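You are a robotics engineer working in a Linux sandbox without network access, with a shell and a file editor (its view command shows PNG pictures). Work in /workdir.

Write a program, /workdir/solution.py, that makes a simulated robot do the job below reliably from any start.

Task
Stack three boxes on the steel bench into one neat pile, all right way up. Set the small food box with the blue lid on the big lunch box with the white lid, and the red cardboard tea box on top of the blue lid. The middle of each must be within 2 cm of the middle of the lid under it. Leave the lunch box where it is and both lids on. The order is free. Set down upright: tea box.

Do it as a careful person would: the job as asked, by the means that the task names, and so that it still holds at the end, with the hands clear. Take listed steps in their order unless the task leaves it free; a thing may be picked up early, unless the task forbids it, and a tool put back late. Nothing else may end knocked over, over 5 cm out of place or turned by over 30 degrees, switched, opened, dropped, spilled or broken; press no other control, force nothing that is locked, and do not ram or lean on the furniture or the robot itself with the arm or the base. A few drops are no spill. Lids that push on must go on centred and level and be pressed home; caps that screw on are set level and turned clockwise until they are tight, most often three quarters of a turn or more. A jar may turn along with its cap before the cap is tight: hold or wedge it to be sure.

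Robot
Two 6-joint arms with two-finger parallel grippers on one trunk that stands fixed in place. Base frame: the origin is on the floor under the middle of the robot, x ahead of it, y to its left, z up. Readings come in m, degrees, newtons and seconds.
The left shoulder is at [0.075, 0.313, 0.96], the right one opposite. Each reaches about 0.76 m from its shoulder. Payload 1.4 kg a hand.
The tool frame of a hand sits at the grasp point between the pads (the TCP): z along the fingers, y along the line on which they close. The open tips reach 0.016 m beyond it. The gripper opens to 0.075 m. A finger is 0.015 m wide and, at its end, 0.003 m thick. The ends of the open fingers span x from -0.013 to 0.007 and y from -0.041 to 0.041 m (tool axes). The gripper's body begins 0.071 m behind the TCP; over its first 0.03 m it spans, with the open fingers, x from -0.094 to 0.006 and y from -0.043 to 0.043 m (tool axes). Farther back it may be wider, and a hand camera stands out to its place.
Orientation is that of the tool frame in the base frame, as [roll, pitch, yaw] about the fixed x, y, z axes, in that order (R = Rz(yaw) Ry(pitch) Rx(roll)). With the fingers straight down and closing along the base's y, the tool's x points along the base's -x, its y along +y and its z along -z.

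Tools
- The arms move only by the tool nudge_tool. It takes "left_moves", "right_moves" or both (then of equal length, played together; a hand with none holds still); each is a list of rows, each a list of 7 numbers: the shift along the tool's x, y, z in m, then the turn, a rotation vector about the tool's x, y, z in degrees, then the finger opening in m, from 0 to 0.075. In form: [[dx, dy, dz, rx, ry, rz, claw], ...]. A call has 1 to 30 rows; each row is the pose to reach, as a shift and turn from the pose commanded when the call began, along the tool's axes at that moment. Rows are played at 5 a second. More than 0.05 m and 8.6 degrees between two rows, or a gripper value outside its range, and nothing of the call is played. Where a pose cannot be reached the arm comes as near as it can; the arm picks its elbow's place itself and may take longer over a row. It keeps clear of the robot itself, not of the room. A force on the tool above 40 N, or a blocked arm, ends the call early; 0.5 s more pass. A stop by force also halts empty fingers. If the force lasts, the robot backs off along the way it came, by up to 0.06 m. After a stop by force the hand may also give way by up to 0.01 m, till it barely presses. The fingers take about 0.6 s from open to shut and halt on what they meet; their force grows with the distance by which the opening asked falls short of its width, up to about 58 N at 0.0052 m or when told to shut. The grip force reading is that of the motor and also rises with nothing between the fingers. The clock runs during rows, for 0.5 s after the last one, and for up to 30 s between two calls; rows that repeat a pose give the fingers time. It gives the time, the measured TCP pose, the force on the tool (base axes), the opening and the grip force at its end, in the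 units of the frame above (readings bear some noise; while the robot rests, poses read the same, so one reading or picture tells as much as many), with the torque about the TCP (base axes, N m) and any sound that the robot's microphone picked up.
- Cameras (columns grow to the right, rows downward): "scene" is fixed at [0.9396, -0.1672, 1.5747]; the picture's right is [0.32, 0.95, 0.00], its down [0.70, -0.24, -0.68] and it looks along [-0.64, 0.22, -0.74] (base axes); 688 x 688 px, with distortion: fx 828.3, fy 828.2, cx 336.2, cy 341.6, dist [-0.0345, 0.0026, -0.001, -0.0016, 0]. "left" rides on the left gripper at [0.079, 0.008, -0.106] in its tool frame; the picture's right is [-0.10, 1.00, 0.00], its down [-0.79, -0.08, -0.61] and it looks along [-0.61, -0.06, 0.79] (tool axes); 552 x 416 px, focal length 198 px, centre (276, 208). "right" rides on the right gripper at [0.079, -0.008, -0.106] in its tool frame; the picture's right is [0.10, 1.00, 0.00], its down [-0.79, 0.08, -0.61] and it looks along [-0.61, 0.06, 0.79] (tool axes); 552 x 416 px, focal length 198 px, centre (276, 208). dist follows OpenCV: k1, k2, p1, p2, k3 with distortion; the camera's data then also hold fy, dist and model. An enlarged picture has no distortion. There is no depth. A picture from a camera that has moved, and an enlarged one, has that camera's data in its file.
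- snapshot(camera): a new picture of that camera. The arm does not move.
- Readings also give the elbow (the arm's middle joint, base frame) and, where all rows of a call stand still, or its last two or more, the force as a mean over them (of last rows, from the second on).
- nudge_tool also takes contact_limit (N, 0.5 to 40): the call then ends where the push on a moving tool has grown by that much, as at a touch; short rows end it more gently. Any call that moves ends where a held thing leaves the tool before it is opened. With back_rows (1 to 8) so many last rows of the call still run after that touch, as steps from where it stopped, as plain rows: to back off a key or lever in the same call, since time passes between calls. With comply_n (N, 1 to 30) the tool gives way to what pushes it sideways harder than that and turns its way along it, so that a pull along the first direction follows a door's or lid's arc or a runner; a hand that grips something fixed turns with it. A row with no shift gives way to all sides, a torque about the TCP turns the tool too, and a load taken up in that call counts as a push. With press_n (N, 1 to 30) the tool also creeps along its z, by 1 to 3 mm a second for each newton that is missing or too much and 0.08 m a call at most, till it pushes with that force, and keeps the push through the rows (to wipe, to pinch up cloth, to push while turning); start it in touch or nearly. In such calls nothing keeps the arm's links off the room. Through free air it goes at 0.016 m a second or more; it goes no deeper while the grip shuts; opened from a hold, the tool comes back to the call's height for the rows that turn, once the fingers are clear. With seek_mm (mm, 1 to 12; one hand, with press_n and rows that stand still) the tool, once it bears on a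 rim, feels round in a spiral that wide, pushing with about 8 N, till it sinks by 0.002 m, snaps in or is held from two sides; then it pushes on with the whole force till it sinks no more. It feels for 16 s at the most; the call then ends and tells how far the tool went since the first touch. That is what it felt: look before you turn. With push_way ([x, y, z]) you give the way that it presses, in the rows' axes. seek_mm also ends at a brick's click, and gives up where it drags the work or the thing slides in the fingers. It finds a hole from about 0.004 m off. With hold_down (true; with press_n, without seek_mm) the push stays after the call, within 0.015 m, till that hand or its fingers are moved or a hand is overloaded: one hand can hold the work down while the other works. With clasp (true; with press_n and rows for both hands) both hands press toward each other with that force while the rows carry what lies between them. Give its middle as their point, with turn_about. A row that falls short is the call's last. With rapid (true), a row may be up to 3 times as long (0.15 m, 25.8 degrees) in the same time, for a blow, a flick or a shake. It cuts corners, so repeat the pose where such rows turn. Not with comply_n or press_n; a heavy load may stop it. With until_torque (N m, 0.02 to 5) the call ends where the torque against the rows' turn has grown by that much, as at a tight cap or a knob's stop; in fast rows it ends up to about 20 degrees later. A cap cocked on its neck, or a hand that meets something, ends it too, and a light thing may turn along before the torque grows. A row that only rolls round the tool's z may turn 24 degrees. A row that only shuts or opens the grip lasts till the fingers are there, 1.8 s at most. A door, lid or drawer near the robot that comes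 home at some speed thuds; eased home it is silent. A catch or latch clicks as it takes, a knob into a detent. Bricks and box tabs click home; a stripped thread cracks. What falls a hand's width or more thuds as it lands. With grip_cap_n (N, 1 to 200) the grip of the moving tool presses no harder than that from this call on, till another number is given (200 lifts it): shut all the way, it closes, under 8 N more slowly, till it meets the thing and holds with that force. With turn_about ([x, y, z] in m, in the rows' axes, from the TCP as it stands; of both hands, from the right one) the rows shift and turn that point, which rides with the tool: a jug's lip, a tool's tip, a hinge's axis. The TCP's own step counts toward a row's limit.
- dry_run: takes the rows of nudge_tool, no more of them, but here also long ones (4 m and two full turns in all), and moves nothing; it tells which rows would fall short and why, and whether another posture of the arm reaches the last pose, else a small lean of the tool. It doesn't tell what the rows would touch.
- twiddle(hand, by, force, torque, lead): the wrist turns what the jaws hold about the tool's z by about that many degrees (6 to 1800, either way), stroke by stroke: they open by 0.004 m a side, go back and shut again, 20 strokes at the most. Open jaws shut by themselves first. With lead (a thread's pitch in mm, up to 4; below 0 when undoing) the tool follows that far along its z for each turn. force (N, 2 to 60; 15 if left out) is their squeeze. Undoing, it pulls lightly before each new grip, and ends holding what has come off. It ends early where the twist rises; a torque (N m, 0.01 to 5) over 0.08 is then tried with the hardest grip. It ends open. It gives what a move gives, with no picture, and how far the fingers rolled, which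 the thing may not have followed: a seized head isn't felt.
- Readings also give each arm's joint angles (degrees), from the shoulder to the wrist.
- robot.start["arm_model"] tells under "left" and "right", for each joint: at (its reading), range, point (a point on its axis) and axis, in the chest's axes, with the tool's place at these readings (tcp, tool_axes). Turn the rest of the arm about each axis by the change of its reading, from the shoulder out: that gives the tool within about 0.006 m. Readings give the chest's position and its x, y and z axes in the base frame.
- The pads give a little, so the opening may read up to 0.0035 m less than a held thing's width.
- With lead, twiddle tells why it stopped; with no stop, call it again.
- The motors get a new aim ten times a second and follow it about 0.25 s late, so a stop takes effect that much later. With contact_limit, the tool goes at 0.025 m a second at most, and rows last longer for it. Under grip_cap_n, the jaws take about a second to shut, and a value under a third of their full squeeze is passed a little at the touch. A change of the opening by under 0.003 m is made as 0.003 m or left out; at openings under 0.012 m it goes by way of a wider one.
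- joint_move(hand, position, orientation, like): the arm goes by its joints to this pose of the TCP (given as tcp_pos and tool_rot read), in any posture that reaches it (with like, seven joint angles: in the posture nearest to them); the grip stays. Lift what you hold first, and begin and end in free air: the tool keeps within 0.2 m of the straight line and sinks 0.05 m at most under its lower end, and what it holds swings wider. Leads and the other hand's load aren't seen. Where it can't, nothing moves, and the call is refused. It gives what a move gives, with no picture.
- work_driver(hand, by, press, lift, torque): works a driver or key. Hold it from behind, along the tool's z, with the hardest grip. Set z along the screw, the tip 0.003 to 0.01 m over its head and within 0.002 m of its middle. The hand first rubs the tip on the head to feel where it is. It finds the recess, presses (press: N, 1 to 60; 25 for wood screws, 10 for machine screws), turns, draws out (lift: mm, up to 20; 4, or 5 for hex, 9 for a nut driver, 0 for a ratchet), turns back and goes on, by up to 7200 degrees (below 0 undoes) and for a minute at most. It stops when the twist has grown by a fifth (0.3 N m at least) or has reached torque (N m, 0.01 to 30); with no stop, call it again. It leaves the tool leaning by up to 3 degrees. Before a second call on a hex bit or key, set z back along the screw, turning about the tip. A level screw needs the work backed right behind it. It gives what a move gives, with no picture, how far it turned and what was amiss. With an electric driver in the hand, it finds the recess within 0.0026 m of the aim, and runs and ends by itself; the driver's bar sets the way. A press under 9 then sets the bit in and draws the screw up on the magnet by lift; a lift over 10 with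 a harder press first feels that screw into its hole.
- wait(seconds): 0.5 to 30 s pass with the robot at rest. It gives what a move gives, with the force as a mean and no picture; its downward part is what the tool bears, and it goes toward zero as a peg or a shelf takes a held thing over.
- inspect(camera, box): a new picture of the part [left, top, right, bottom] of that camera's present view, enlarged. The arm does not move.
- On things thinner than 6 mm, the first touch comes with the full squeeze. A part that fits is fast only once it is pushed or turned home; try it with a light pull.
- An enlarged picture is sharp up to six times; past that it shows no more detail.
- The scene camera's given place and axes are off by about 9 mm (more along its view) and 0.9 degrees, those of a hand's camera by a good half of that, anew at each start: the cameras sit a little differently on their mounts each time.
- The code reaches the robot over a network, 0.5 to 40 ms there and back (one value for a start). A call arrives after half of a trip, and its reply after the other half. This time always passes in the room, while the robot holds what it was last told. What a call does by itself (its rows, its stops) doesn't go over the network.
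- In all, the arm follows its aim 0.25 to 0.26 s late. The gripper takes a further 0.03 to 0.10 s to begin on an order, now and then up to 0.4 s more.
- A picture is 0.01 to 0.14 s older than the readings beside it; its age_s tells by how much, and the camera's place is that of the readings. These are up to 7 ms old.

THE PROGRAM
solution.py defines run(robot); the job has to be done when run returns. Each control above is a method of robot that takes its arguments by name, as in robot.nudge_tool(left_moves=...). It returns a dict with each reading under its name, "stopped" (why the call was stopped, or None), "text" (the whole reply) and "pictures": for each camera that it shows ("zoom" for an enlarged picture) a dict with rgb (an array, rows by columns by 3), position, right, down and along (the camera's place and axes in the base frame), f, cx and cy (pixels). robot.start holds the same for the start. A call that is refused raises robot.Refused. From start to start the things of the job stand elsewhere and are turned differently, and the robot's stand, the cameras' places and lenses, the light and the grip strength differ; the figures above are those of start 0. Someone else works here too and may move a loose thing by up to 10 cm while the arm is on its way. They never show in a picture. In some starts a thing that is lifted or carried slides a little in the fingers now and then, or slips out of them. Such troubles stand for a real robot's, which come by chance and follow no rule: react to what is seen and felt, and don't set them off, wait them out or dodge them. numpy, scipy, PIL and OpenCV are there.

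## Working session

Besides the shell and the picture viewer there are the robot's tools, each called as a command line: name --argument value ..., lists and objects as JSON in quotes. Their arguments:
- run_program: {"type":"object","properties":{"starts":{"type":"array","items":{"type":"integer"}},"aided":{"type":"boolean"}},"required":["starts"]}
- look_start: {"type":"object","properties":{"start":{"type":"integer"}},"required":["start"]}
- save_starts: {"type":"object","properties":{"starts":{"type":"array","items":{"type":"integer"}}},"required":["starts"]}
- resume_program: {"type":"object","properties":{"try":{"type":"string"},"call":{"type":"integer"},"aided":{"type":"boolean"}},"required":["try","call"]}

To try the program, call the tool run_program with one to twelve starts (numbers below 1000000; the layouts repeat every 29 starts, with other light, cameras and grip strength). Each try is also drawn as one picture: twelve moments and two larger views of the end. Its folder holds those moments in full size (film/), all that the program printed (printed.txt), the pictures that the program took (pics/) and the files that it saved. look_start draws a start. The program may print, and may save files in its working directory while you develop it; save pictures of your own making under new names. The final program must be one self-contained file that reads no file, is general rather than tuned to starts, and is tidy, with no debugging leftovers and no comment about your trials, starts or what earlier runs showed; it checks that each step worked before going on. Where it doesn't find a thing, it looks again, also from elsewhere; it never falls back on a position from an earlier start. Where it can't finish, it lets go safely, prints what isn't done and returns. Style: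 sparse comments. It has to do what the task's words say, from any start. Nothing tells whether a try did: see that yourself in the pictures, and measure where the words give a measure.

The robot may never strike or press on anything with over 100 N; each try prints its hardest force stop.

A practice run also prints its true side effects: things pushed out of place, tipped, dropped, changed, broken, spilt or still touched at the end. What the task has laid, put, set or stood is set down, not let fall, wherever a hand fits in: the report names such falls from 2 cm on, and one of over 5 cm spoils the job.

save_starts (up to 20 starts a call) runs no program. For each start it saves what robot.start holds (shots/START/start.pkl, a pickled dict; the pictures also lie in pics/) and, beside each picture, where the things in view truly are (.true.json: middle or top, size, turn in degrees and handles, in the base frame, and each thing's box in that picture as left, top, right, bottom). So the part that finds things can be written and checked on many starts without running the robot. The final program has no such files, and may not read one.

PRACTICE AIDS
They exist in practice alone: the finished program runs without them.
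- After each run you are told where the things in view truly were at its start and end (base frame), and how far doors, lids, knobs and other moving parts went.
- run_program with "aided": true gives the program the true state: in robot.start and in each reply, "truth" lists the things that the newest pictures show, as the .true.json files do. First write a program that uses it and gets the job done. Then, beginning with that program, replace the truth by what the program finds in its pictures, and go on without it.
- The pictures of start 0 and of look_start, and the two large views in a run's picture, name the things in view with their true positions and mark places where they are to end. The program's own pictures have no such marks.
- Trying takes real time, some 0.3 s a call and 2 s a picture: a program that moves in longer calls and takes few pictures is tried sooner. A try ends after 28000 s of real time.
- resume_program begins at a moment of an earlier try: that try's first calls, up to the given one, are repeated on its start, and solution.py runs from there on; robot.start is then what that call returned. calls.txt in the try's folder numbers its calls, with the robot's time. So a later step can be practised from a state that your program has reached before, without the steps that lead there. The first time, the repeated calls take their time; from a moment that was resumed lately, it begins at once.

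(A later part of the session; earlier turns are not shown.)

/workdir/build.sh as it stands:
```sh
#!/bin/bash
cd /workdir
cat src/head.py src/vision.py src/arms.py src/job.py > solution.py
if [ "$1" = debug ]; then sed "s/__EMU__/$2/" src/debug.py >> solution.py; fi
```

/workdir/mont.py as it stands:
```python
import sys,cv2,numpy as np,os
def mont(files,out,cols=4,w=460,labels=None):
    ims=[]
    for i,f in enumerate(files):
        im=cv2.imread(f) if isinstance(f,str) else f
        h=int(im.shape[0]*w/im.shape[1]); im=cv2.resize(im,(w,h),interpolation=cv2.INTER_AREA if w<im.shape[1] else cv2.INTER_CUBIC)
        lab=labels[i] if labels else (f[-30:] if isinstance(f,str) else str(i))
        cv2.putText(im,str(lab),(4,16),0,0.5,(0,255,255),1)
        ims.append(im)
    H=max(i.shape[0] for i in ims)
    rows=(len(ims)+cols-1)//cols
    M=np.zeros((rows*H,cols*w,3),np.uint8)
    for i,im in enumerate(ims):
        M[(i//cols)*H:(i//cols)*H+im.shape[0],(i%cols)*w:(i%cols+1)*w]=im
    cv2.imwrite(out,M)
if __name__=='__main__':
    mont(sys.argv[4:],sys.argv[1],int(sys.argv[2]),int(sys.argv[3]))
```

```bash
cd /workdir && cat src/debug.py; cat sm; cat lg
```

```text
# ---- debugging wrapper (development only)
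import sys, time
np.set_printoptions(precision=3, suppress=True, linewidth=170)
_log = open("log.txt", "w")
_S = {"n": 0, "t": 0, "robot": None}
def L(*a):
    _log.write("%6.1f " % _S["t"] + " ".join(str(x) for x in a) + "\n"); _log.flush()
def _ps(p):
    return "None" if p is None else "%s y%.1f t%.1f" % (p.p, p.yaw, p.tilt)
_print = print
def print(*a):
    L("PRINT", *a); _print(*a)
def _wrap(cls, name, after=None, before=None):
    f = getattr(cls, name)
    def g(self, *a, **k):
        if before: before(self, a, k)
        r = f(self, *a, **k)
        if after: after(self, a, k, r)
        return r
    setattr(cls, name, g)
def _note(self, a, k, r):
    _S["t"] = a[0]["time_s"]; _S["F"] = a[0][self.hand + "_wrist_force"]; _S["q"] = a[0][self.hand + "_joint angles"]
    if a[0].get("stopped"): L("STOPPED", a[0]["stopped"])
    for line in a[0].get("text", "").splitlines():
        if "sound" in line.lower() or "short" in line.lower(): L("TEXT", line[:200], [k for k in a[0] if not k.startswith(("left", "right"))])
_wrap(Arm, "note", _note)
_wrap(Arm, "move", lambda s, a, k, r: _S.__setitem__("n", _S["n"] + 1))
def _go(s, a, k, r):
    L("  go", s.hand[0], "%d calls" % _S["n"], s.pose.p, "miss", np.round((a[0].p - s.pose.p) * 1000), "lag", np.round((s.aim.p - s.read.p) * 1000), "w", s.width, "F", _S["F"])
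_wrap(Arm, "go", _go, lambda s, a, k: _S.__setitem__("n", 0))
_wrap(Arm, "calibrate", lambda s, a, k, r: L("calibrate", s.hand, np.round((s.mount.p - s.given_mount.p) * 1000, 1), _S.pop("best", [0, 0])[1]))
def _truth():
    t = _S.pop("truth", None)
    if t: L("      true", " | ".join("%s %s y%s t%s" % (x["name"][:4], x["centre"], x["yaw"], x["tilt"]) for x in t if x["name"] in SHAPES))
_pics = []
_fit = fit
def fit(sights, *a, **k):
    r = _fit(sights, *a, **k)
    q = [support(c) for c in r]
    score = support(r) + 10 * len(r)
    if score > _S.get("best", (0,))[0]: _S["best"] = (score, np.round(q, 2), [(v, c.pose, sh, t.pose) for v, c, sh, t in sights])
    return r
def _save(tag):
    b = _S.pop("best", None)
    if not b: return 0
    ims = {}
    for view, cam, shape, pose in b[2]:
        im, U = ims.setdefault(id(view.rgb), (view.rgb[..., ::-1].astype(np.uint8).copy(), []))
        u = view.project(pose(shape.outline(pose.inv()(cam.p), 0.004)[0]), cam); U.append(u)
        for (x, y), f in zip(u, view.sample(view.free, u[None])[0] if len(u) else []):
            cv2.circle(im, (int(round(x)), int(round(y))), 0, (0, 255, 0) if f > .9 else (255, 0, 255), 2)
    for im, U in ims.values():
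        U = [u for u in U if len(u) and (np.abs(u - np.array(im.shape[1::-1]) / 2) < np.array(im.shape[1::-1]) / 2).all(1).any()]
        U = np.clip(np.vstack(U + [np.zeros((0, 2))]), 0, im.shape[1::-1])
        if len(U):
            c, h = (U.min(0) + U.max(0)) / 2, min((U.max(0) - U.min(0)).max() / 2 + 30, 250)
            im = cv2.resize(cv2.getRectSubPix(im, (int(2 * h), int(2 * h)), tuple(map(float, c))), (360, 360))
        cv2.putText(im, "%.0fs %s %s" % (_S["t"], tag[:4], np.round(b[1], 2)), (5, im.shape[0] - 8), 0, 0.5, (0, 255, 255), 1)
        cv2.imwrite("fit_%03d.jpg" % len(_pics), im); _pics.append(tag)
    return "%s #%d" % (np.round(b[1], 2), len(_pics) - 1)
import pickle
_shots = []
def _dump(job, tag, **k):
    state = dict(watcher=job.watcher and job.watcher.hand, at=job.at, scene=job.scene, held=job.held, gripped=job.gripped,
                 arms={h: dict(read=a.read, offset=a.offset.tolist(), twist=a.twist.tolist(), angles=a.angles.tolist(), parked=a.parked, mount=a.mount, width=a.width, claw=a.claw) for h, a in job.arms.items()}, t=_S["t"], **k)
    def plain(x):
        if isinstance(x, Pose): return ("pose", x.p.tolist(), x.R.tolist())
        if isinstance(x, dict): return {n: plain(v) for n, v in x.items()}
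        return x
    _shots.append([tag, plain(state), _S["shots"]]); pickle.dump((_shots, _S["truths"]), open("states.pkl", "wb"))
_S["shots"] = 0; _S["truths"] = []
class _Spy:
    def __init__(self, r): self.r = r
    def __getattr__(self, n): return getattr(self.r, n)
    def snapshot(self, **k):
        r = self.r.snapshot(**k); _S["shots"] += 1
        t = [x for x in r.get("truth") or [] if x["name"] in SHAPES]
        _S["truths"].append(t)
        if t: _S["truth"] = t; _S.setdefault("T", {}).update({x["name"]: x for x in t})
        return r
_run = run
def run(robot):
    try: _run(_Spy(robot))
    finally: pickle.dump((_shots, _S["truths"]), open("states.pkl", "wb"))
def _rel(job, name, under):
    T = _S.get("T", {})
    if name not in T or under not in T: return ""
    h = {FOOD: .030, LUNCH: .031, TEA: .039}
    est = job.at[name](UP * h[name]) - job.at[under](UP * h[under])
    return "RELERR %s tilt %.0f/%d" % (np.round((est - np.subtract(T[name]["centre"], T[under]["centre"])) * 1000), job.at[name].tilt, T[name]["tilt"])
def _located(which):
    f = getattr(Job, which)
    def g(self, arm, name):
        _S.pop("best", None)
        try:
            r = f(self, arm, name)
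        except Trouble:
            L(which, "FAILED", name, _save(name)); _truth(); raise
        L(which, name, _ps(self.at[name]), "off %.0f" % ((r or 0) * 1000), "err", np.round((arm.pose.p - arm.read.p) * 1000), np.round(rotvec(arm.twist), 1)); _truth()
        return r
    setattr(Job, which, g)
_located("locate"); _located("home_in")
_wrap(Job, "follow", lambda s, a, k, r: _S.pop("best", None) if r else None)
def _held(s, a, k, r):
    d = s.held * s.gripped.inv()
    L("held", a[1], "q", _save("held"), "w", a[0].width, "drot", np.round(rotvec(d.R), 1), "dp", np.round((d(TIP / 2) - TIP / 2) * 1000), "=>", _ps(a[0].pose * s.held), "err", np.round(a[0].offset * 1000), _rel(s, a[1], a[2]) if len(a) > 2 and a[2] else ""); _truth()
_wrap(Job, "check_hold", _held, lambda s, a, k: (_S.pop("best", None), _dump(s, "hold", args=a[1:])))
_wrap(Job, "pick", lambda s, a, k, r: L("picked", a[0], "w", s.arms[GRIPS[a[0]].hand].width, "q", np.round(_S["q"])))
_wrap(Job, "plan_grip", lambda s, a, k, r: L("plan", a[0], "dip %.0f" % (r[0].tilt - 90), "heading %.0f" % np.degrees(np.arctan2(r[0].R[1, 2], r[0].R[0, 2]))))
_wrap(Job, "set_down", lambda s, a, k, r: L("set down", a[0], _ps(a[1]), "tool", _ps(s.arms[GRIPS[a[0]].hand].pose), "q", np.round(_S["q"])))
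_wrap(Arm, "shift", lambda s, a, k, r: L("    shift", np.round(a[0] * 1000), "->", np.round(s.pose.p * 1000, 1), "lag", np.round((s.aim.p - s.read.p) * 1000), "F", _S["F"]))
_wrap(Arm, "lower", None, lambda s, a, k: L("  lower to %.4f" % a[0]))
_align = align
def align(*a, **k):
    _S.pop("best", None); t0 = time.process_time()
    r = _align(*a, **k); L("  align", bool(r[0]), "own %.2f" % r[1], _save("align"), "%.1fs" % (time.process_time() - t0)); return r
_wrap(Job, "watch", lambda s, a, k, r: L("watch", a[0].hand, bool(s.watcher), "err", np.round(a[0].offset * 1000), np.round(rotvec(a[0].twist), 1)))
_search = search
def search(view, name, *a):
    r = _search(view, name, *a); L("    search", name, "q %.2f" % r[0], _ps(r[1])); return r
_track = track
def track(view, name, *a):
    r = _track(view, name, *a); L("    track", name, "q %.2f" % r[0], _ps(r[1])); return r
def _surveyed(s, a, k, r):
    L("survey", " | ".join(n[:4] + " " + _ps(p) for n, p in s.at.items()), "offsets %.0f %.0f" % (s.offset(FOOD, LUNCH) * 1000, s.offset(TEA, FOOD) * 1000), _rel(s, FOOD, LUNCH), _rel(s, TEA, FOOD)); _truth()
_wrap(Job, "survey", _surveyed, lambda s, a, k: _dump(s, "survey", args=a))

EMULATE = "__EMU__"
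_transfer = Job.transfer
def _emulated(self, name, under, goal):
    n = _S[name] = _S.get(name, 0) + 1
    rng = np.random.default_rng(int(np.asarray(self.robot.start["pictures"]["scene"]["rgb"]).sum()) + len(name))
    a = rng.uniform(0, 6.28); d = np.array([np.cos(a), np.sin(a), 0])
    if n == 1 and EMULATE == "off":
        _carry = Job.carry
        def carry(s, *args): return _carry(s, *args).shifted(d * 0.022)
        Job.carry = carry; L("EMULATE off", d)
        try: return _transfer(self, name, under, goal)
        finally: Job.carry = _carry
    if n == 1 and EMULATE == "moved":
        with suppress(Trouble): self.watch(self.other(self.arms[GRIPS[name].hand]))
        which = name if rng.random() < 0.6 else under
        for _ in range(200):
            a = rng.uniform(0, 6.28); d = np.array([np.cos(a), np.sin(a), 0]) * rng.uniform(0.04, 0.1)
            new = Pose.upright(*(self.at[which].p + d), self.at[which].yaw + rng.uniform(-20, 20))
            pts = new(SHAPES[which].points)
            if pts[:, 0].min() > 0.33 and all(outline_distance(p.inv()(pts)[:, :2], SHAPES[m].half, 0.01).min() > 0.012 for m, p in self.at.items() if m != which and abs(p.p[2] - new.p[2]) < .01): break
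        if which == FOOD and name == TEA: self.at[LUNCH] = new * self.at[FOOD].inv() * self.at[LUNCH]
        self.at[which] = new; goal = seat(under, self.at[under]); L("EMULATE moved", which, d)
    return _transfer(self, name, under, goal)
Job.transfer = _emulated
#!/bin/bash
# sm run : short summary of a run
for d in runs/$1_start*; do echo "== $d"; grep "PRINT\|STOPPED\|FAILED" $d/log.txt | cut -c1-150; echo "   short: $(grep -c 'out of reach' $d/log.txt)  $(grep survey $d/log.txt | tail -1 | sed 's/.*offsets/offsets/; s/  */ /g; s/tilt 0\/0//g')"; done
#!/bin/bash
# lg run_dir from to [all]
f=runs/$1/log.txt
if [ "$4" = all ]; then p='XXXX'; else p=' shift \|  go \|   track\|   search\| lower to\|  scan'; fi
grep -v "$p" $f | awk -v a=${2:-0} -v b=${3:-9999} '$1>=a && $1<=b' | sed 's/ t0\.0//g; s/  */ /g; s/ t0 / /g; s/\[ /[/g; s/ box//g' | cut -c1-${W:-170}
```

```bash
cd /workdir && ./build.sh debug off && python -c "import ast;ast.parse(open('solution.py').read())" && awk 'length>120{print FILENAME": "FNR}' src/head.py src/vision.py src/arms.py src/job.py
```

```text
src/vision.py: 215
```

run_program --starts '[302,137,12,29]' --aided true

```text
start 302: the program ran to its end; ended at 297 s after 269 calls; force stops 0; side effects: none; picture: runs/023_start302/film.png
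truly, at the start (base frame, m): food box middle [0.53, 0.27, 0.83], turned -90.0 degrees; lid middle [0.54, 0.04, 0.861], turned -90.0 degrees; tea box middle [0.49, -0.176, 0.839], turned 0.0 degrees; lid middle [0.53, 0.27, 0.859], turned -90.0 degrees; handleless tea cup middle [0.685, -0.285, 0.839], turned -90.0 degrees; tumbler middle [0.7, -0.2, 0.846], turned -90.0 degrees; teapot lid middle [0.72, -0.408, 0.903], turned 80.0 degrees; teapot middle [0.72, -0.41, 0.847], turned 80.0 degrees; lunch box middle [0.54, 0.04, 0.831], turned -90.0 degrees; mug middle [0.7, -0.075, 0.847], turned -70.0 degrees; toaster browning dial middle [0.797, -0.19, 0.838], turned to 100.0 degrees (shut 0.0, open 250.0); toaster cancel button middle [0.8, -0.13, 0.838], slid to -0.0 (shut 0.0, open 0.002)
truly, at the end (base frame, m): food box middle [0.541, 0.041, 0.896], turned -89.0 degrees; lid middle [0.54, 0.04, 0.861], turned -90.0 degrees; tea box middle [0.49, -0.176, 0.839], turned 0.0 degrees; lid middle [0.541, 0.041, 0.925], turned -89.0 degrees
truly, parts that move: toaster browning dial turns from 0 (shut) to 250 (open) degrees: 100 at the start, 100 to 100 on the way, 100 at the end; toaster cancel button slides from 0 (shut) to 2 (open) mm: -0 at the start, -0 to -0 on the way, -0 at the end; top bench unit drawer slides from 0 (shut) to 605 (open) mm: 0 at the start, 0 to 0 on the way, 0 at the end; kettle switch turns from 0 (shut) to 14 (open) degrees: 0 at the start, 0 to 0 on the way, 0 at the end; second bench unit drawer slides from 0 (shut) to 605 (open) mm: 0 at the start, 0 to 0 on the way, 0 at the end
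Looking again: the tea box has moved.
Looking again: the tea box has moved.
Looking again: the tea box has moved.
Looking again: the tea box has moved.
Looking again: the tea box has moved.
Looking again: the tea box has moved.
Done: the food box stands on the lunch box, 2 mm from the middle.
Not done: the tea box does not stand on the middle of the food box.

start 137: the program ran to its end; ended at 189 s after 170 calls; force stops 0; side effects: none; picture: runs/023_start137/film.png
truly, at the start (base frame, m): food box middle [0.48, 0.22, 0.83], turned -90.0 degrees; lid middle [0.49, -0.01, 0.861], turned -90.0 degrees; tea box middle [0.494, -0.16, 0.839], turned 0.0 degrees; lid middle [0.48, 0.22, 0.859], turned -90.0 degrees; handleless tea cup middle [0.635, -0.335, 0.839], turned -90.0 degrees; tumbler middle [0.65, -0.25, 0.846], turned -90.0 degrees; teapot lid middle [0.67, -0.458, 0.903], turned 80.0 degrees; lunch box middle [0.49, -0.01, 0.831], turned -90.0 degrees; mug middle [0.65, -0.125, 0.847], turned -70.0 degrees; teapot middle [0.67, -0.46, 0.847], turned 80.0 degrees; toaster cancel button middle [0.75, -0.18, 0.838], slid to -0.0 (shut 0.0, open 0.002); top bench unit drawer middle [0.647, -0.022, 0.688], slid to 0.0 (shut 0.0, open 0.605); mug middle [0.71, -0.01, 0.847], turned -120.0 degrees
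truly, at the end (base frame, m): food box middle [0.493, -0.008, 0.896], turned -86.0 degrees; lid middle [0.491, -0.008, 0.861], turned -90.0 degrees; tea box middle [0.509, -0.005, 0.972], turned 95.0 degrees; lid middle [0.493, -0.008, 0.925], turned -86.0 degrees
truly, parts that move: toaster cancel button slides from 0 (shut) to 2 (open) mm: -0 at the start, -0 to -0 on the way, -0 at the end; top bench unit drawer slides from 0 (shut) to 605 (open) mm: 0 at the start, 0 to 0 on the way, 0 at the end; kettle switch turns from 0 (shut) to 14 (open) degrees: 0 at the start, 0 to 0 on the way, 0 at the end; second bench unit drawer slides from 0 (shut) to 605 (open) mm: 0 at the start, 0 to 0 on the way, 0 at the end; toaster browning dial turns from 0 (shut) to 250 (open) degrees: 100 at the start, 100 to 100 on the way, 100 at the end; toaster lever slides from 0 (shut) to 76 (open) mm: -0 at the start, -0 to -0 on the way, -0 at the end
Done: the food box stands on the lunch box, 0 mm from the middle.
Done: the tea box stands on the food box, 9 mm from the middle.

start 12: the program ran to its end; ended at 243 s after 231 calls; force stops 0; side effects: none; picture: runs/023_start12/film.png
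truly, at the start (base frame, m): food box middle [0.53, 0.27, 0.83], turned -90.0 degrees; lid middle [0.54, 0.04, 0.861], turned -90.0 degrees; tea box middle [0.49, -0.176, 0.839], turned 0.0 degrees; lid middle [0.53, 0.27, 0.859], turned -90.0 degrees; handleless tea cup middle [0.685, -0.285, 0.839], turned -90.0 degrees; tumbler middle [0.7, -0.2, 0.846], turned -90.0 degrees; teapot lid middle [0.72, -0.408, 0.903], turned 80.0 degrees; teapot middle [0.72, -0.41, 0.847], turned 80.0 degrees; lunch box middle [0.54, 0.04, 0.831], turned -90.0 degrees; mug middle [0.7, -0.075, 0.847], turned -70.0 degrees
truly, at the end (base frame, m): food box middle [0.547, 0.045, 0.896], turned -89.0 degrees; lid middle [0.54, 0.04, 0.861], turned -90.0 degrees; tea box middle [0.543, 0.044, 0.973], turned 90.0 degrees; lid middle [0.547, 0.045, 0.925], turned -89.0 degrees
truly, parts that move: top bench unit drawer slides from 0 (shut) to 605 (open) mm: 0 at the start, 0 to 0 on the way, 0 at the end; second bench unit drawer slides from 0 (shut) to 605 (open) mm: 0 at the start, 0 to 0 on the way, 0 at the end; toaster browning dial turns from 0 (shut) to 250 (open) degrees: 100 at the start, 100 to 100 on the way, 100 at the end; toaster lever slides from 0 (shut) to 76 (open) mm: -0 at the start, -0 to -0 on the way, -0 at the end; kettle switch turns from 0 (shut) to 14 (open) degrees: 0 at the start, 0 to 0 on the way, 0 at the end; kettle lid turns from 0 (shut) to 82 (open) degrees: -0 at the start, -0 to -0 on the way, -0 at the end
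Done: the food box stands on the lunch box, 5 mm from the middle.
Done: the tea box stands on the food box, 4 mm from the middle.

start 29: the program ran to its end; ended at 230 s after 213 calls; force stops 0; side effects: none; picture: runs/023_start29/film.png
truly, at the start (base frame, m): food box middle [0.48, 0.22, 0.83], turned -90.0 degrees; lid middle [0.49, -0.01, 0.861], turned -90.0 degrees; tea box middle [0.509, -0.169, 0.839], turned 0.0 degrees; lid middle [0.48, 0.22, 0.859], turned -90.0 degrees; handleless tea cup middle [0.635, -0.335, 0.839], turned -90.0 degrees; tumbler middle [0.65, -0.25, 0.846], turned -90.0 degrees; lunch box middle [0.49, -0.01, 0.831], turned -90.0 degrees; mug middle [0.65, -0.125, 0.847], turned -70.0 degrees; teapot middle [0.67, -0.46, 0.847], turned 80.0 degrees; toaster browning dial middle [0.747, -0.24, 0.838], turned to 100.0 degrees (shut 0.0, open 250.0); toaster cancel button middle [0.75, -0.18, 0.838], slid to -0.0 (shut 0.0, open 0.002); top bench unit drawer middle [0.647, -0.022, 0.688], slid to 0.0 (shut 0.0, open 0.605); mug middle [0.71, -0.01, 0.847], turned -120.0 degrees
truly, at the end (base frame, m): food box middle [0.491, -0.015, 0.896], turned -91.0 degrees; lid middle [0.49, -0.01, 0.861], turned -90.0 degrees; tea box middle [0.495, -0.007, 0.973], turned 89.0 degrees; lid middle [0.491, -0.015, 0.925], turned -91.0 degrees
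truly, parts that move: toaster browning dial turns from 0 (shut) to 250 (open) degrees: 100 at the start, 100 to 100 on the way, 100 at the end; toaster cancel button slides from 0 (shut) to 2 (open) mm: -0 at the start, -0 to -0 on the way, -0 at the end; top bench unit drawer slides from 0 (shut) to 605 (open) mm: 0 at the start, 0 to 0 on the way, 0 at the end; kettle switch turns from 0 (shut) to 14 (open) degrees: 0 at the start, 0 to 0 on the way, 0 at the end; toaster lever slides from 0 (shut) to 76 (open) mm: -0 at the start, -0 to -0 on the way, -0 at the end
Done: the food box stands on the lunch box, 4 mm from the middle.
Done: the tea box stands on the food box, 12 mm from the middle.
```

```bash
cd /workdir && W=190 ./lg 023_start302 85 175 | head -60; ls runs/023_start302 | head -80 | tr '\n' ' '
```

```text
 85.1 picked food w 0.0168 q [29. 30. 0. 133. -59. 92. 89.]
 87.9 held food q [0.76 0.83 0.67 0.67 0.23] #15 w 0.0166 drot [3.3 -0.4 2.7] dp [-2. -0. -0.] => [0.528 0.019 0.898] y-89.8 t9.0 err [-12. -4. 12.] 
 87.9 true food [0.532, 0.022, 0.929] y-90.0 t9 | tea [0.49, -0.176, 0.839] y0.0 | lunc [0.54, 0.04, 0.831] y-90.0 t0
 93.4 held food q [0.78 0.83 0.73 0.78 0. ] #18 w 0.0163 drot [3.9 0.1 3. ] dp [-1. 0. 4.] => [0.532 0.042 0.917] y-90.1 t9.6 err [-16. -2. 15.] RELERR [-0. 0. -2.] tilt 10/10
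 93.4 true food [0.537, 0.043, 0.948] y-90.0 t10 | tea [0.49, -0.176, 0.839] y0.0 | lunc [0.54, 0.04, 0.831] y-90.0 t0
 106.7 set down food [0.54 0.036 0.866] y89.9 tool [0.485 0.035 0.93 ] y-119.5 t100.4 q [25. 30. 0. 133. -60. 87. 89.]
 113.8 watch right True err [-7. -10. -9.] [0.3 2.8 -5. ]
 113.8 survey lunc [0.54 0.036 0.8 ] y89.9 | food [0.541 0.037 0.866] y-89.7 | tea [0.489 -0.181 0.8 ] y-0.3 offsets 2 inf RELERR [-0. 1. 0.] tilt 0/0 RELERR [-1. -1. 0.] tilt 0/0
 113.8 true food [0.541, 0.041, 0.896] y-89.0 | tea [0.49, -0.176, 0.839] y0.0 | lunc [0.54, 0.04, 0.831] y-90.0 t0
 113.8 EMULATE off [-0.883 -0.47 0. ]
 120.0 align True own 0.87 [0.88 0.78 0.51] #19 0.5s
 120.0 watch left True err [-6. -10. 5.] [3.1 -2.1 -4.3]
 120.0 plan tea dip 32 heading 0
 124.1 align True own 0.32 [0.85 0.86 0.39] #20 0.5s
 124.1 locate tea [0.489 -0.181 0.8 ] y-0.3 off 0 err [-10. -10. -7.] [0.9 3.3 -4.8]
 124.1 true food [0.541, 0.041, 0.896] y-89.0 | tea [0.49, -0.176, 0.839] y0.0 | lunc [0.54, 0.04, 0.831] y-90.0 t0
 127.1 align True own 0.31 [0.89 0.82 0.62] #21 0.4s
 127.1 home_in tea [0.489 -0.181 0.8 ] y-0.3 off 0 err [-10. -10. -14.] [1.2 3.5 -5.4]
 127.1 true food [0.541, 0.041, 0.896] y-89.0 | tea [0.49, -0.176, 0.839] y0.0 | lunc [0.54, 0.04, 0.831] y-90.0 t0
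 129.6 align True own 0.24 [0.85 0.82 0.57] #22 0.4s
 129.6 home_in FAILED tea 0
 129.6 true food [0.541, 0.041, 0.896] y-89.0 | tea [0.49, -0.176, 0.839] y0.0 | lunc [0.54, 0.04, 0.831] y-90.0 t0
 138.5 PRINT Looking again: the tea has moved.
 143.9 align True own 0.86 [0.86 0.77 0.4 ] #23 0.5s
 143.9 watch right True err [-7. -9. -7.] [1.1 3.4 -5.3]
 143.9 survey lunc [0.54 0.036 0.8 ] y90.0 | food [0.541 0.038 0.866] y-89.7 | tea [0.49 -0.181 0.8 ] y-0.8 offsets 2 inf RELERR [-0. 1. 0.] tilt 0/0 RELERR [1. -2. 0.] tilt 0/0
 143.9 true food [0.541, 0.041, 0.896] y-89.0 | tea [0.49, -0.176, 0.839] y0.0 | lunc [0.54, 0.04, 0.831] y-90.0 t0
 149.9 align True own 0.86 [0.88 0.78 0.51] #24 0.5s
 149.9 watch left True err [-6. -10. 4.] [3.2 -2.4 -4.3]
 149.9 plan tea dip 32 heading 0
 154.0 align True own 0.31 [0.84 0.83 0.37] #25 0.5s
 154.0 locate tea [0.49 -0.181 0.8 ] y-0.8 off 0 err [-11. -11. -6.] [1.2 3.4 -4.8]
 154.0 true food [0.541, 0.041, 0.896] y-89.0 | tea [0.49, -0.176, 0.839] y0.0 | lunc [0.54, 0.04, 0.831] y-90.0 t0
 157.1 align True own 0.29 [0.89 0.83 0.54] #26 0.4s
 157.1 home_in tea [0.49 -0.181 0.8 ] y-0.8 off 0 err [-11. -10. -14.] [1.4 3.6 -5.4]
 157.1 true food [0.541, 0.041, 0.896] y-89.0 | tea [0.49, -0.176, 0.839] y0.0 | lunc [0.54, 0.04, 0.831] y-90.0 t0
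 159.6 align True own 0.22 [0.87 0.82 0.46] #27 0.4s
 159.6 home_in FAILED tea 0
 159.6 true food [0.541, 0.041, 0.896] y-89.0 | tea [0.49, -0.176, 0.839] y0.0 | lunc [0.54, 0.04, 0.831] y-90.0 t0
 167.3 PRINT Looking again: the tea has moved.
 172.7 align True own 0.86 [0.86 0.78 0.41] #28 0.5s
 172.7 watch right True err [-6. -9. -6.] [1.2 3.5 -5.3]
 172.7 survey lunc [0.54 0.036 0.8 ] y90.0 | food [0.541 0.038 0.866] y-89.6 | tea [0.491 -0.181 0.8 ] y-0.9 offsets 2 inf RELERR [-0. 1. -0.] tilt 0/0 RELERR [1. -2. 0.] tilt 0/0
 172.7 true food [0.541, 0.041, 0.896] y-89.0 | tea [0.49, -0.176, 0.839] y0.0 | lunc [0.54, 0.04, 0.831] y-90.0 t0
calls.txt film film.png fit_000.jpg fit_001.jpg fit_002.jpg fit_003.jpg fit_004.jpg fit_005.jpg fit_006.jpg fit_007.jpg fit_008.jpg fit_009.jpg fit_010.jpg fit_011.jpg fit_012.jpg fit_013.jpg fit_014.jpg fit_015.jpg fit_016.jpg fit_017.jpg fit_018.jpg fit_019.jpg fit_020.jpg fit_021.jpg fit_022.jpg fit_023.jpg fit_024.jpg fit_025.jpg fit_026.jpg fit_027.jpg fit_028.jpg fit_029.jpg fit_030.jpg fit_031.jpg fit_032.jpg fit_033.jpg fit_034.jpg fit_035.jpg fit_036.jpg fit_037.jpg fit_038.jpg fit_039.jpg fit_040.jpg fit_041.jpg fit_042.jpg fit_043.jpg fit_044.jpg fit_045.jpg fit_046.jpg fit_047.jpg fit_048.jpg log.txt pics printed.txt solution.py states.pkl 
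```

```bash
cd /workdir && d=runs/023_start302; python mont.py v/a.jpg 3 420 $d/fit_019.jpg $d/fit_020.jpg $d/fit_021.jpg $d/fit_022.jpg $d/fit_026.jpg $d/fit_027.jpg; ls $d/pics | sed -n '1,200p' | grep png | tr '\n' ' '
```

```text
000_left.png 000_right.png 000_scene.png 006_right.png 008_right.png 011_left.png 014_left.png 016_scene.png 017_scene.png 020_right.png 021_scene.png 022_right.png 025_scene.png 026_right.png 027_left.png 031_left.png 035_left.png 041_scene.png 042_right.png 043_left.png 048_scene.png 049_right.png 050_left.png 068_scene.png 069_right.png 072_scene.png 073_right.png 074_left.png 076_left.png 078_left.png 089_scene.png 090_right.png 091_left.png 097_scene.png 098_right.png 099_left.png 117_scene.png 118_right.png 120_scene.png 123_left.png 127_scene.png 128_left.png 129_right.png 131_right.png 134_right.png 143_scene.png 146_right.png 147_scene.png 148_right.png 150_scene.png 153_left.png 156_scene.png 157_left.png 158_right.png 160_right.png 163_right.png 170_scene.png 173_right.png 174_scene.png 175_right.png 177_scene.png 180_left.png 183_scene.png 184_left.png 185_right.png 187_right.png 192_right.png 199_scene.png 202_right.png 203_scene.png 204_right.png 206_scene.png 209_left.png 212_scene.png 213_left.png 214_right.png 217_right.png 220_right.png 227_scene.png 230_right.png 231_scene.png 232_right.png 234_scene.png 237_left.png 240_scene.png 241_left.png 242_right.png 244_right.png 250_right.png 257_scene.png 260_right.png 261_scene.png 262_right.png 264_scene.png 267_left.png 270_scene.png 271_left.png 272_right.png 274_right.png 278_right.png 
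```

View /workdir/v/a.jpg

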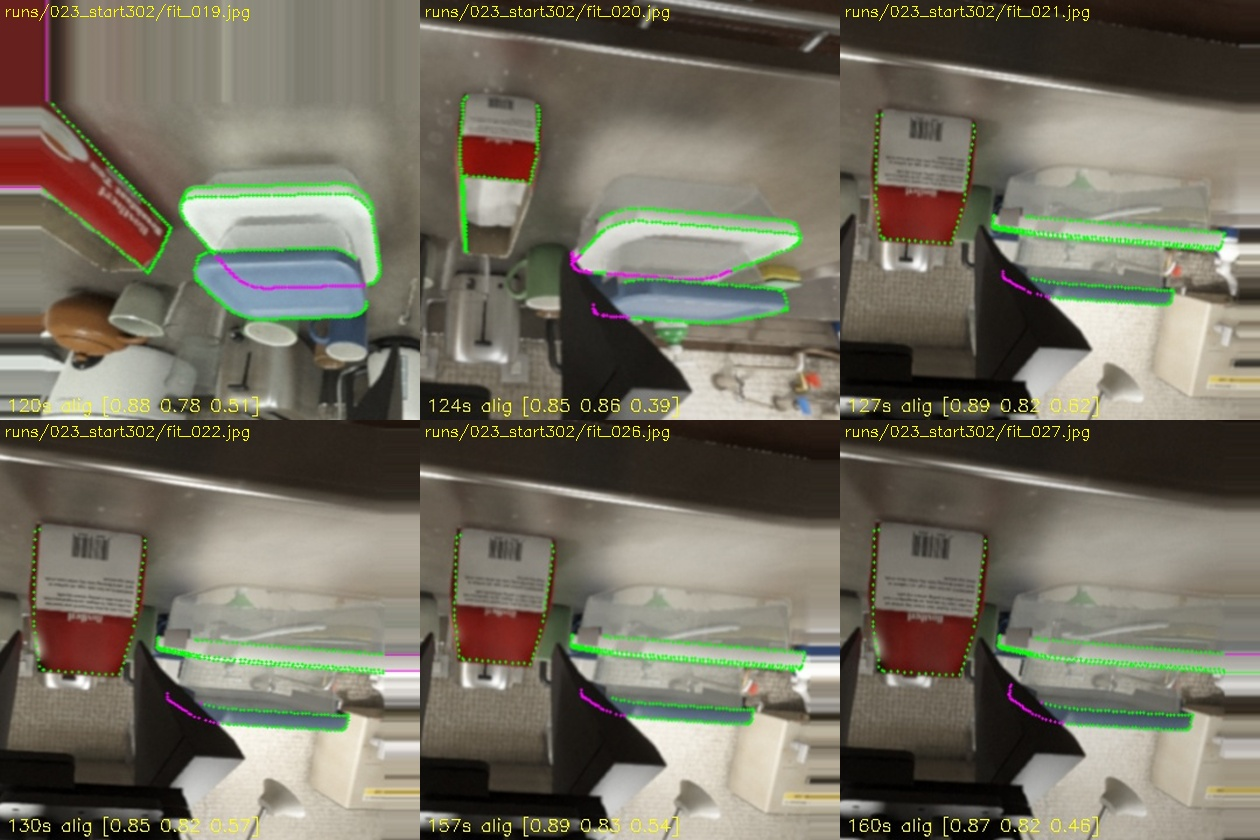

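```bash
cd /workdir && for d in runs/023_*; do echo == $d; grep -A1 " align " $d/log.txt | grep -B1 "home_in\|locate" | grep -v "^--" | awk '/align/{o=$5" "$6" "$7" "$8} /home_in|locate/{print $1,$2,$3,$4,"own",o}' | sed 's/\[0\.[0-9]* *$//' | cut -c1-90; done; W=190 ./lg 023_start137 130 | tail -22
```

```text
== runs/023_start12
26.8 home_in food box own 0.77 [0.83 0.77 0.
28.2 home_in food box own 0.77 [0.78 0.77 0.
69.5 home_in food box own 0.88 [0.81 0.87 0.
71.8 home_in food box own 0.88 [0.78 0.88 0.
118.6 home_in tea box own 0.38 [0.82 0.8 0.71]
122.9 home_in tea box own 0.34 [0.85 0.82 0.67]
183.3 home_in tea box own 0.79 [0.73 0.55 0.79]
185.8 home_in tea box own 0.77 [0.7 0.56 0.78]
== runs/023_start137
27.6 home_in food box own 0.72 [0.88 0.72 0.
29.0 home_in food box own 0.77 [0.85 0.77 0.
80.7 home_in food box own 0.82 [0.78 0.82 0.65]
83.1 home_in food box own 0.79 [0.78 0.78 0.69]
136.3 home_in tea box own 0.74 [0.81 0.53 0.74]
140.9 home_in tea box own 0.53 [0.76 0.64 0.64]
== runs/023_start29
26.4 home_in food box own 0.74 [0.88 0.74 0.
28.0 home_in food box own 0.68 [0.81 0.69 0.
71.9 home_in food box own 0.82 [0.82 0.82 0.66]
76.0 home_in food box own 0.85 [0.81 0.85 0.72]
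127.2 home_in tea box own 0.78 [0.73 0.24 0.78]
130.8 home_in tea box own 0.76 [0.55 0.39 0.76]
185.2 home_in tea box own 0.80 [0.53 0.15 0.8
188.6 home_in tea box own 0.79 [0.42 0.13 0.8
== runs/023_start302
27.8 home_in food box own 0.79 [0.83 0.79 0.
30.4 home_in food box own 0.81 [0.81 0.81 0.
74.1 home_in food box own 0.86 [0.8 0.87 0.51]
75.5 home_in food box own 0.89 [0.7 0.88 0.42]
127.1 home_in tea box own 0.31 [0.89 0.82 0.62]
129.6 home_in FAILED tea own 0.24 [0.85 0.82 0.57]
157.1 home_in tea box own 0.29 [0.89 0.83 0.54]
159.6 home_in FAILED tea own 0.22 [0.87 0.82 0.46]
185.9 home_in tea box own 0.30 [0.85 0.82 0.56]
190.3 home_in FAILED tea own 0.23 [0.88 0.81 0.53]
217.5 home_in tea box own 0.31 [0.87 0.8 0.53]
220.0 home_in FAILED tea own 0.23 [0.88 0.82 0.47]
245.9 home_in tea box own 0.30 [0.87 0.82 0.53]
251.3 home_in FAILED tea own 0.22 [0.88 0.8 0.5
277.6 home_in tea box own 0.31 [0.88 0.82 0.58]
281.1 home_in FAILED tea own 0.22 [0.89 0.83 0.49]
 133.4 locate tea [0.495 -0.162 0.8 ] y0.7 off 0 err [-9. -4. -0.] [-1.3 -1.6 -0.3]
 133.4 true food [0.492, -0.011, 0.896] y-87.0 | tea [0.494, -0.16, 0.839] y0.0 | lunc [0.49, -0.01, 0.831] y-90.0 t0
 136.3 align True own 0.74 [0.81 0.53 0.74] #24 0.4s
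 136.3 home_in tea [0.495 -0.162 0.8 ] y0.7 off 0 err [-8. -5. -1.] [-1.2 -1.7 -0.2]
 136.3 true food [0.492, -0.011, 0.896] y-87.0 | tea [0.494, -0.16, 0.839] y0.0 | lunc [0.49, -0.01, 0.831] y-90.0 t0
 140.9 align True own 0.53 [0.76 0.64 0.64] #25 0.4s
 140.9 home_in tea [0.495 -0.162 0.8 ] y0.7 off 0 err [-6. -4. 1.] [-0.9 -2.1 -0.5]
 140.9 true food [0.492, -0.011, 0.896] y-87.0 | tea [0.494, -0.16, 0.839] y0.0 | lunc [0.49, -0.01, 0.831] y-90.0 t0
 148.1 picked tea w 0.064 q [24. 21. 0. 129. -19. 109. 16.]
 150.6 held tea q [0.64 0.29 0.06 0.63 0.6 ] #28 w 0.064 drot [0.1 1.8 0.2] dp [1. 1. -3.] => [0.491 -0.163 0.82 ] y0.3 t4.8 err [-9. -2. 1.] 
 150.6 true food [0.493, -0.009, 0.896] y-87.0 | tea [0.495, -0.161, 0.856] y0.0 t3 | lunc [0.491, -0.008, 0.831] y-90.0 t0
 160.2 held tea q [0.63 0.43 0.47 0. 0.32] #31 w 0.064 drot [1.7 -1.1 -0.1] dp [-2. 1. -5.] => [0.496 -0.023 0.973] y90.8 t1.7 err [-5. -10. -2.] RELERR [-1. 2. 5.] tilt 2/0
 160.2 true food [0.493, -0.009, 0.896] y-87.0 | tea [0.5, -0.02, 1.007] y91.0 | lunc [0.491, -0.008, 0.831] y-90.0 t0
 163.3 held tea q [0.58 0.49 0.46 0.33 0.29] #34 w 0.064 drot [0.9 -1.5 -0.1] dp [-2. 0. -2.] => [0.49 -0.014 0.955] y93.0 t0.7 err [-4. -12. -0.] RELERR [-1. 3. 5.] tilt 1/2
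 163.3 true food [0.493, -0.009, 0.896] y-87.0 | tea [0.495, -0.011, 0.989] y93.0 t2 | lunc [0.491, -0.008, 0.831] y-90.0 t0
 171.3 set down tea [0.511 -0.012 0.934] y-87.1 tool [0.514 -0.031 0.972] y-86.5 t127.5 q [20. 52. 0. 40. 68. 40. -62.]
 186.0 align True own 0.89 [0.89 0.71 0.35] #35 0.5s
 186.0 watch right True err [-12. -3. 1.] [-0.3 -1. 0.2]
 186.0 survey lunc [0.489 -0.012 0.8 ] y90.1 | food [0.489 -0.012 0.866] y-86.4 | tea [0.498 -0.01 0.934] y85.5 offsets 0 9 RELERR [-2. 0. -0.] tilt 0/0 RELERR [-7. -1. 1.] tilt 0/6
 186.0 true food [0.493, -0.008, 0.896] y-86.0 | tea [0.509, -0.005, 0.972] y95.0 t6 | lunc [0.491, -0.008, 0.831] y-90.0 t0
 189.4 PRINT Done: the food stands on the lunch, 0 mm from the middle.
 189.4 PRINT Done: the tea stands on the food, 9 mm from the middle.
```

View /workdir/runs/023_start137/film.png

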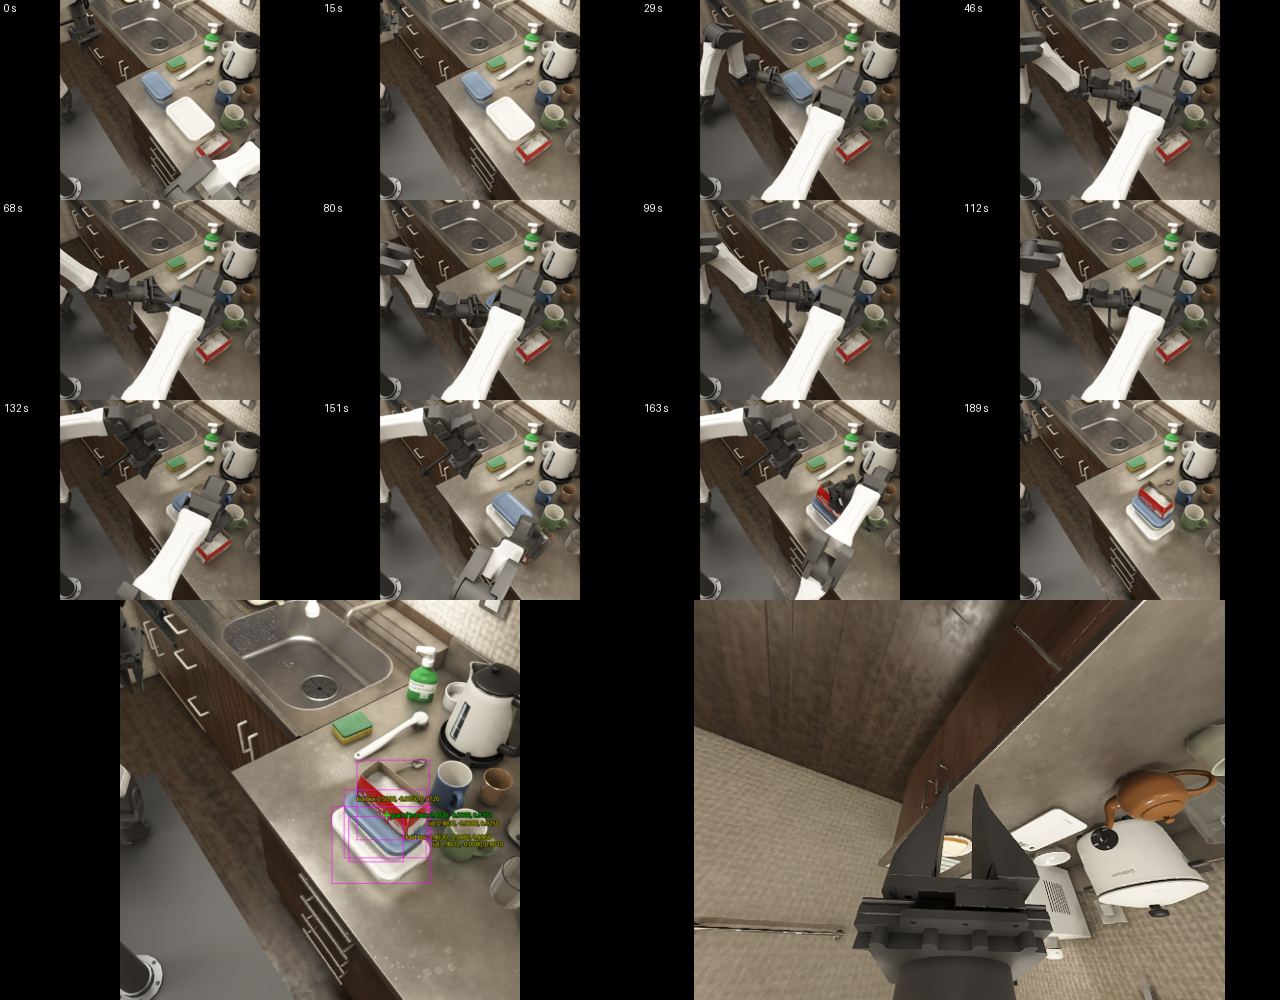

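```bash
cd /workdir && for d in runs/01[5-9]_* runs/02*; do echo -n "$d  "; grep "      true" $d/log.txt | tail -1 | sed 's/ *[0-9.]* *true //; s/  */ /g'; done | cut -c1-190 | awk '{print}' | tail -62
```

```text
runs/015_start0  food [0.48, 0.22, 0.83] y-90.0 t0 | tea [0.509, -0.169, 0.839] y0.0 t0 | lunc [0.49, -0.01, 0.831] y-90.0 t0
runs/015_start1  food [0.495, -0.01, 0.896] y-89.0 t0 | tea [0.494, -0.004, 0.973] y91.0 t0 | lunc [0.49, -0.01, 0.831] y-90.0 t0
runs/015_start3  food [0.491, -0.006, 0.896] y-88.0 t0 | tea [0.491, -0.003, 0.973] y92.0 t0 | lunc [0.49, -0.01, 0.831] y-90.0 t0
runs/016_start0  food [0.48, 0.22, 0.83] y-90.0 t0 | tea [0.509, -0.169, 0.839] y0.0 t0 | lunc [0.49, -0.01, 0.831] y-90.0 t0
runs/016_start4  food [0.495, -0.006, 0.896] y-88.0 t0 | tea [0.494, -0.008, 0.973] y92.0 t0 | lunc [0.49, -0.01, 0.831] y-90.0 t0
runs/016_start6  food [0.489, -0.011, 0.896] y-88.0 t0 | tea [0.488, -0.005, 0.973] y87.0 t0 | lunc [0.49, -0.01, 0.831] y-90.0 t0
runs/016_start7  food [0.49, -0.011, 0.896] y-89.0 t0 | tea [0.489, -0.006, 0.973] y90.0 t0 | lunc [0.49, -0.01, 0.831] y-90.0 t0
runs/017_start0  food [0.494, -0.009, 0.896] y-91.0 t0 | tea [0.496, -0.005, 0.973] y84.0 t0 | lunc [0.49, -0.01, 0.831] y-90.0 t0
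runs/017_start10  food [0.493, 0.04, 0.896] y-89.0 t0 | tea [0.497, 0.043, 0.973] y92.0 t0 | lunc [0.49, 0.04, 0.831] y-90.0 t0
runs/017_start11  food [0.44, -0.01, 0.896] y-87.0 t0 | tea [0.441, -0.008, 0.973] y93.0 t0 | lunc [0.44, -0.01, 0.831] y-90.0 t0
runs/017_start4  food [0.49, -0.009, 0.896] y-86.0 t0 | tea [0.487, -0.008, 0.973] y90.0 t0 | lunc [0.49, -0.01, 0.831] y-90.0 t0
runs/017_start8  food [0.491, 0.042, 0.896] y-90.0 t0 | tea [0.492, 0.044, 0.973] y91.0 t0 | lunc [0.49, 0.04, 0.831] y-90.0 t0
runs/017_start9  food [0.49, 0.04, 0.896] y-89.0 t0 | tea [0.491, 0.044, 0.973] y90.0 t0 | lunc [0.49, 0.04, 0.831] y-90.0 t0
runs/018_start12  food [0.543, 0.045, 0.896] y-90.0 t0 | tea [0.541, 0.051, 0.973] y92.0 t0 | lunc [0.54, 0.04, 0.831] y-90.0 t0
runs/018_start13  food [0.44, -0.01, 0.896] y-89.0 t0 | tea [0.442, -0.007, 0.973] y92.0 t0 | lunc [0.44, -0.01, 0.831] y-90.0 t0
runs/018_start14  food [0.488, -0.007, 0.896] y-88.0 t0 | tea [0.488, -0.005, 0.973] y94.0 t0 | lunc [0.49, -0.01, 0.831] y-90.0 t0
runs/018_start15  food [0.491, 0.04, 0.896] y-89.0 t0 | tea [0.495, 0.039, 0.973] y91.0 t0 | lunc [0.49, 0.04, 0.831] y-90.0 t0
runs/018_start16  food [0.49, -0.01, 0.896] y-90.0 t0 | tea [0.491, -0.005, 0.973] y90.0 t0 | lunc [0.49, -0.01, 0.831] y-90.0 t0
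runs/018_start17  food [0.544, 0.037, 0.896] y-90.0 t0 | tea [0.544, 0.04, 0.973] y89.0 t0 | lunc [0.54, 0.04, 0.831] y-90.0 t0
runs/018_start18  food [0.495, 0.042, 0.896] y-88.0 t0 | tea [0.494, 0.045, 0.973] y93.0 t0 | lunc [0.49, 0.04, 0.831] y-90.0 t0
runs/018_start9  food [0.492, 0.04, 0.896] y-88.0 t0 | tea [0.493, 0.045, 0.973] y92.0 t0 | lunc [0.49, 0.04, 0.831] y-90.0 t0
runs/019_start12  food [0.544, 0.039, 0.896] y-90.0 t0 | tea [0.544, 0.044, 0.973] y85.0 t0 | lunc [0.54, 0.04, 0.831] y-90.0 t0
runs/019_start14  food [0.489, -0.009, 0.896] y-89.0 t0 | tea [0.488, -0.006, 0.973] y93.0 t0 | lunc [0.49, -0.01, 0.831] y-90.0 t0
runs/019_start19  food [0.442, -0.013, 0.896] y-89.0 t0 | tea [0.443, -0.011, 0.973] y93.0 t0 | lunc [0.44, -0.01, 0.831] y-90.0 t0
runs/019_start20  food [0.441, -0.009, 0.896] y-88.0 t0 | tea [0.443, -0.009, 0.973] y91.0 t0 | lunc [0.44, -0.01, 0.831] y-90.0 t0
runs/019_start21  food [0.49, -0.006, 0.896] y-89.0 t0 | tea [0.494, -0.16, 0.839] y0.0 t0 | lunc [0.49, -0.01, 0.831] y-90.0 t0
runs/019_start8  food [0.488, 0.042, 0.896] y-90.0 t0 | tea [0.488, 0.043, 0.973] y92.0 t0 | lunc [0.49, 0.04, 0.831] y-90.0 t0
runs/020_start21  food [0.489, -0.008, 0.896] y-88.0 t0 | tea [0.494, -0.16, 0.839] y0.0 t0 | lunc [0.49, -0.01, 0.831] y-90.0 t0
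runs/020_start23  food [0.49, -0.059, 0.896] y-89.0 t0 | tea [0.492, -0.054, 0.973] y92.0 t0 | lunc [0.49, -0.06, 0.831] y-90.0 t0
runs/020_start25  food [0.495, 0.042, 0.896] y-89.0 t0 | tea [0.494, 0.045, 0.973] y86.0 t0 | lunc [0.49, 0.04, 0.831] y-90.0 t0
runs/020_start27  food [0.445, -0.062, 0.896] y-89.0 t0 | tea [0.445, -0.063, 0.973] y89.0 t0 | lunc [0.44, -0.06, 0.831] y-90.0 t0
runs/020_start28  food [0.495, -0.061, 0.896] y-89.0 t0 | tea [0.495, -0.055, 0.973] y91.0 t0 | lunc [0.49, -0.06, 0.831] y-90.0 t0
runs/020_start29  food [0.492, -0.016, 0.896] y-90.0 t0 | tea [0.489, -0.002, 0.973] y89.0 t0 | lunc [0.49, -0.01, 0.831] y-90.0 t0
runs/020_start30  food [0.492, -0.01, 0.896] y-89.0 t0 | tea [0.492, -0.005, 0.973] y91.0 t0 | lunc [0.49, -0.01, 0.831] y-90.0 t0
runs/020_start31  food [0.441, -0.01, 0.896] y-90.0 t0 | tea [0.443, -0.005, 0.973] y89.0 t0 | lunc [0.44, -0.01, 0.831] y-90.0 t0
runs/021_start1003  food [0.543, 0.039, 0.896] y-90.0 t0 | tea [0.548, 0.038, 0.973] y86.0 t0 | lunc [0.54, 0.04, 0.831] y-90.0 t0
runs/021_start137  food [0.481, 0.0, 0.896] y-86.0 t0 | tea [0.484, 0.005, 0.973] y87.0 t0 | lunc [0.492, -0.007, 0.831] y-89.0 t0
runs/021_start21  food [0.49, -0.005, 0.896] y-88.0 t0 | tea [0.491, -0.002, 0.973] y91.0 t0 | lunc [0.49, -0.01, 0.831] y-90.0 t0
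runs/021_start250  food [0.493, 0.04, 0.896] y-89.0 t0 | tea [0.494, 0.043, 0.973] y91.0 t0 | lunc [0.49, 0.04, 0.831] y-90.0 t0
runs/021_start29  food [0.49, -0.016, 0.896] y-92.0 t0 | tea [0.493, -0.002, 0.971] y89.0 t2 | lunc [0.49, -0.01, 0.831] y-90.0 t0
runs/021_start4571  food [0.494, 0.039, 0.896] y-88.0 t0 | tea [0.493, 0.038, 0.973] y94.0 t0 | lunc [0.49, 0.04, 0.831] y-90.0 t0
runs/022_start12  food [0.544, 0.041, 0.896] y-89.0 t0 | tea [0.545, 0.043, 0.973] y85.0 t0 | lunc [0.54, 0.04, 0.831] y-90.0 t0
runs/022_start137  food [0.485, 0.007, 0.896] y-82.0 t0 | tea [0.487, 0.001, 0.973] y99.0 t0 | lunc [0.49, -0.007, 0.831] y-89.0 t0
runs/022_start29  food [0.49, -0.013, 0.896] y-89.0 t0 | tea [0.49, -0.01, 0.973] y90.0 t0 | lunc [0.49, -0.01, 0.831] y-90.0 t0
runs/022_start302  food [0.538, 0.04, 0.896] y-90.0 t0 | tea [0.49, -0.176, 0.839] y0.0 t0 | lunc [0.54, 0.04, 0.831] y-90.0 t0
runs/023_start12  food [0.547, 0.045, 0.896] y-89.0 t0 | tea [0.543, 0.044, 0.973] y90.0 t0 | lunc [0.54, 0.04, 0.831] y-90.0 t0
runs/023_start137  food [0.493, -0.008, 0.896] y-86.0 t0 | tea [0.509, -0.005, 0.972] y95.0 t6 | lunc [0.491, -0.008, 0.831] y-90.0 t0
runs/023_start29  food [0.491, -0.015, 0.896] y-91.0 t0 | tea [0.495, -0.007, 0.973] y89.0 t0 | lunc [0.49, -0.01, 0.831] y-90.0 t0
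runs/023_start302  food [0.541, 0.041, 0.896] y-89.0 t0 | tea [0.49, -0.176, 0.839] y0.0 t0 | lunc [0.54, 0.04, 0.831] y-90.0 t0
```

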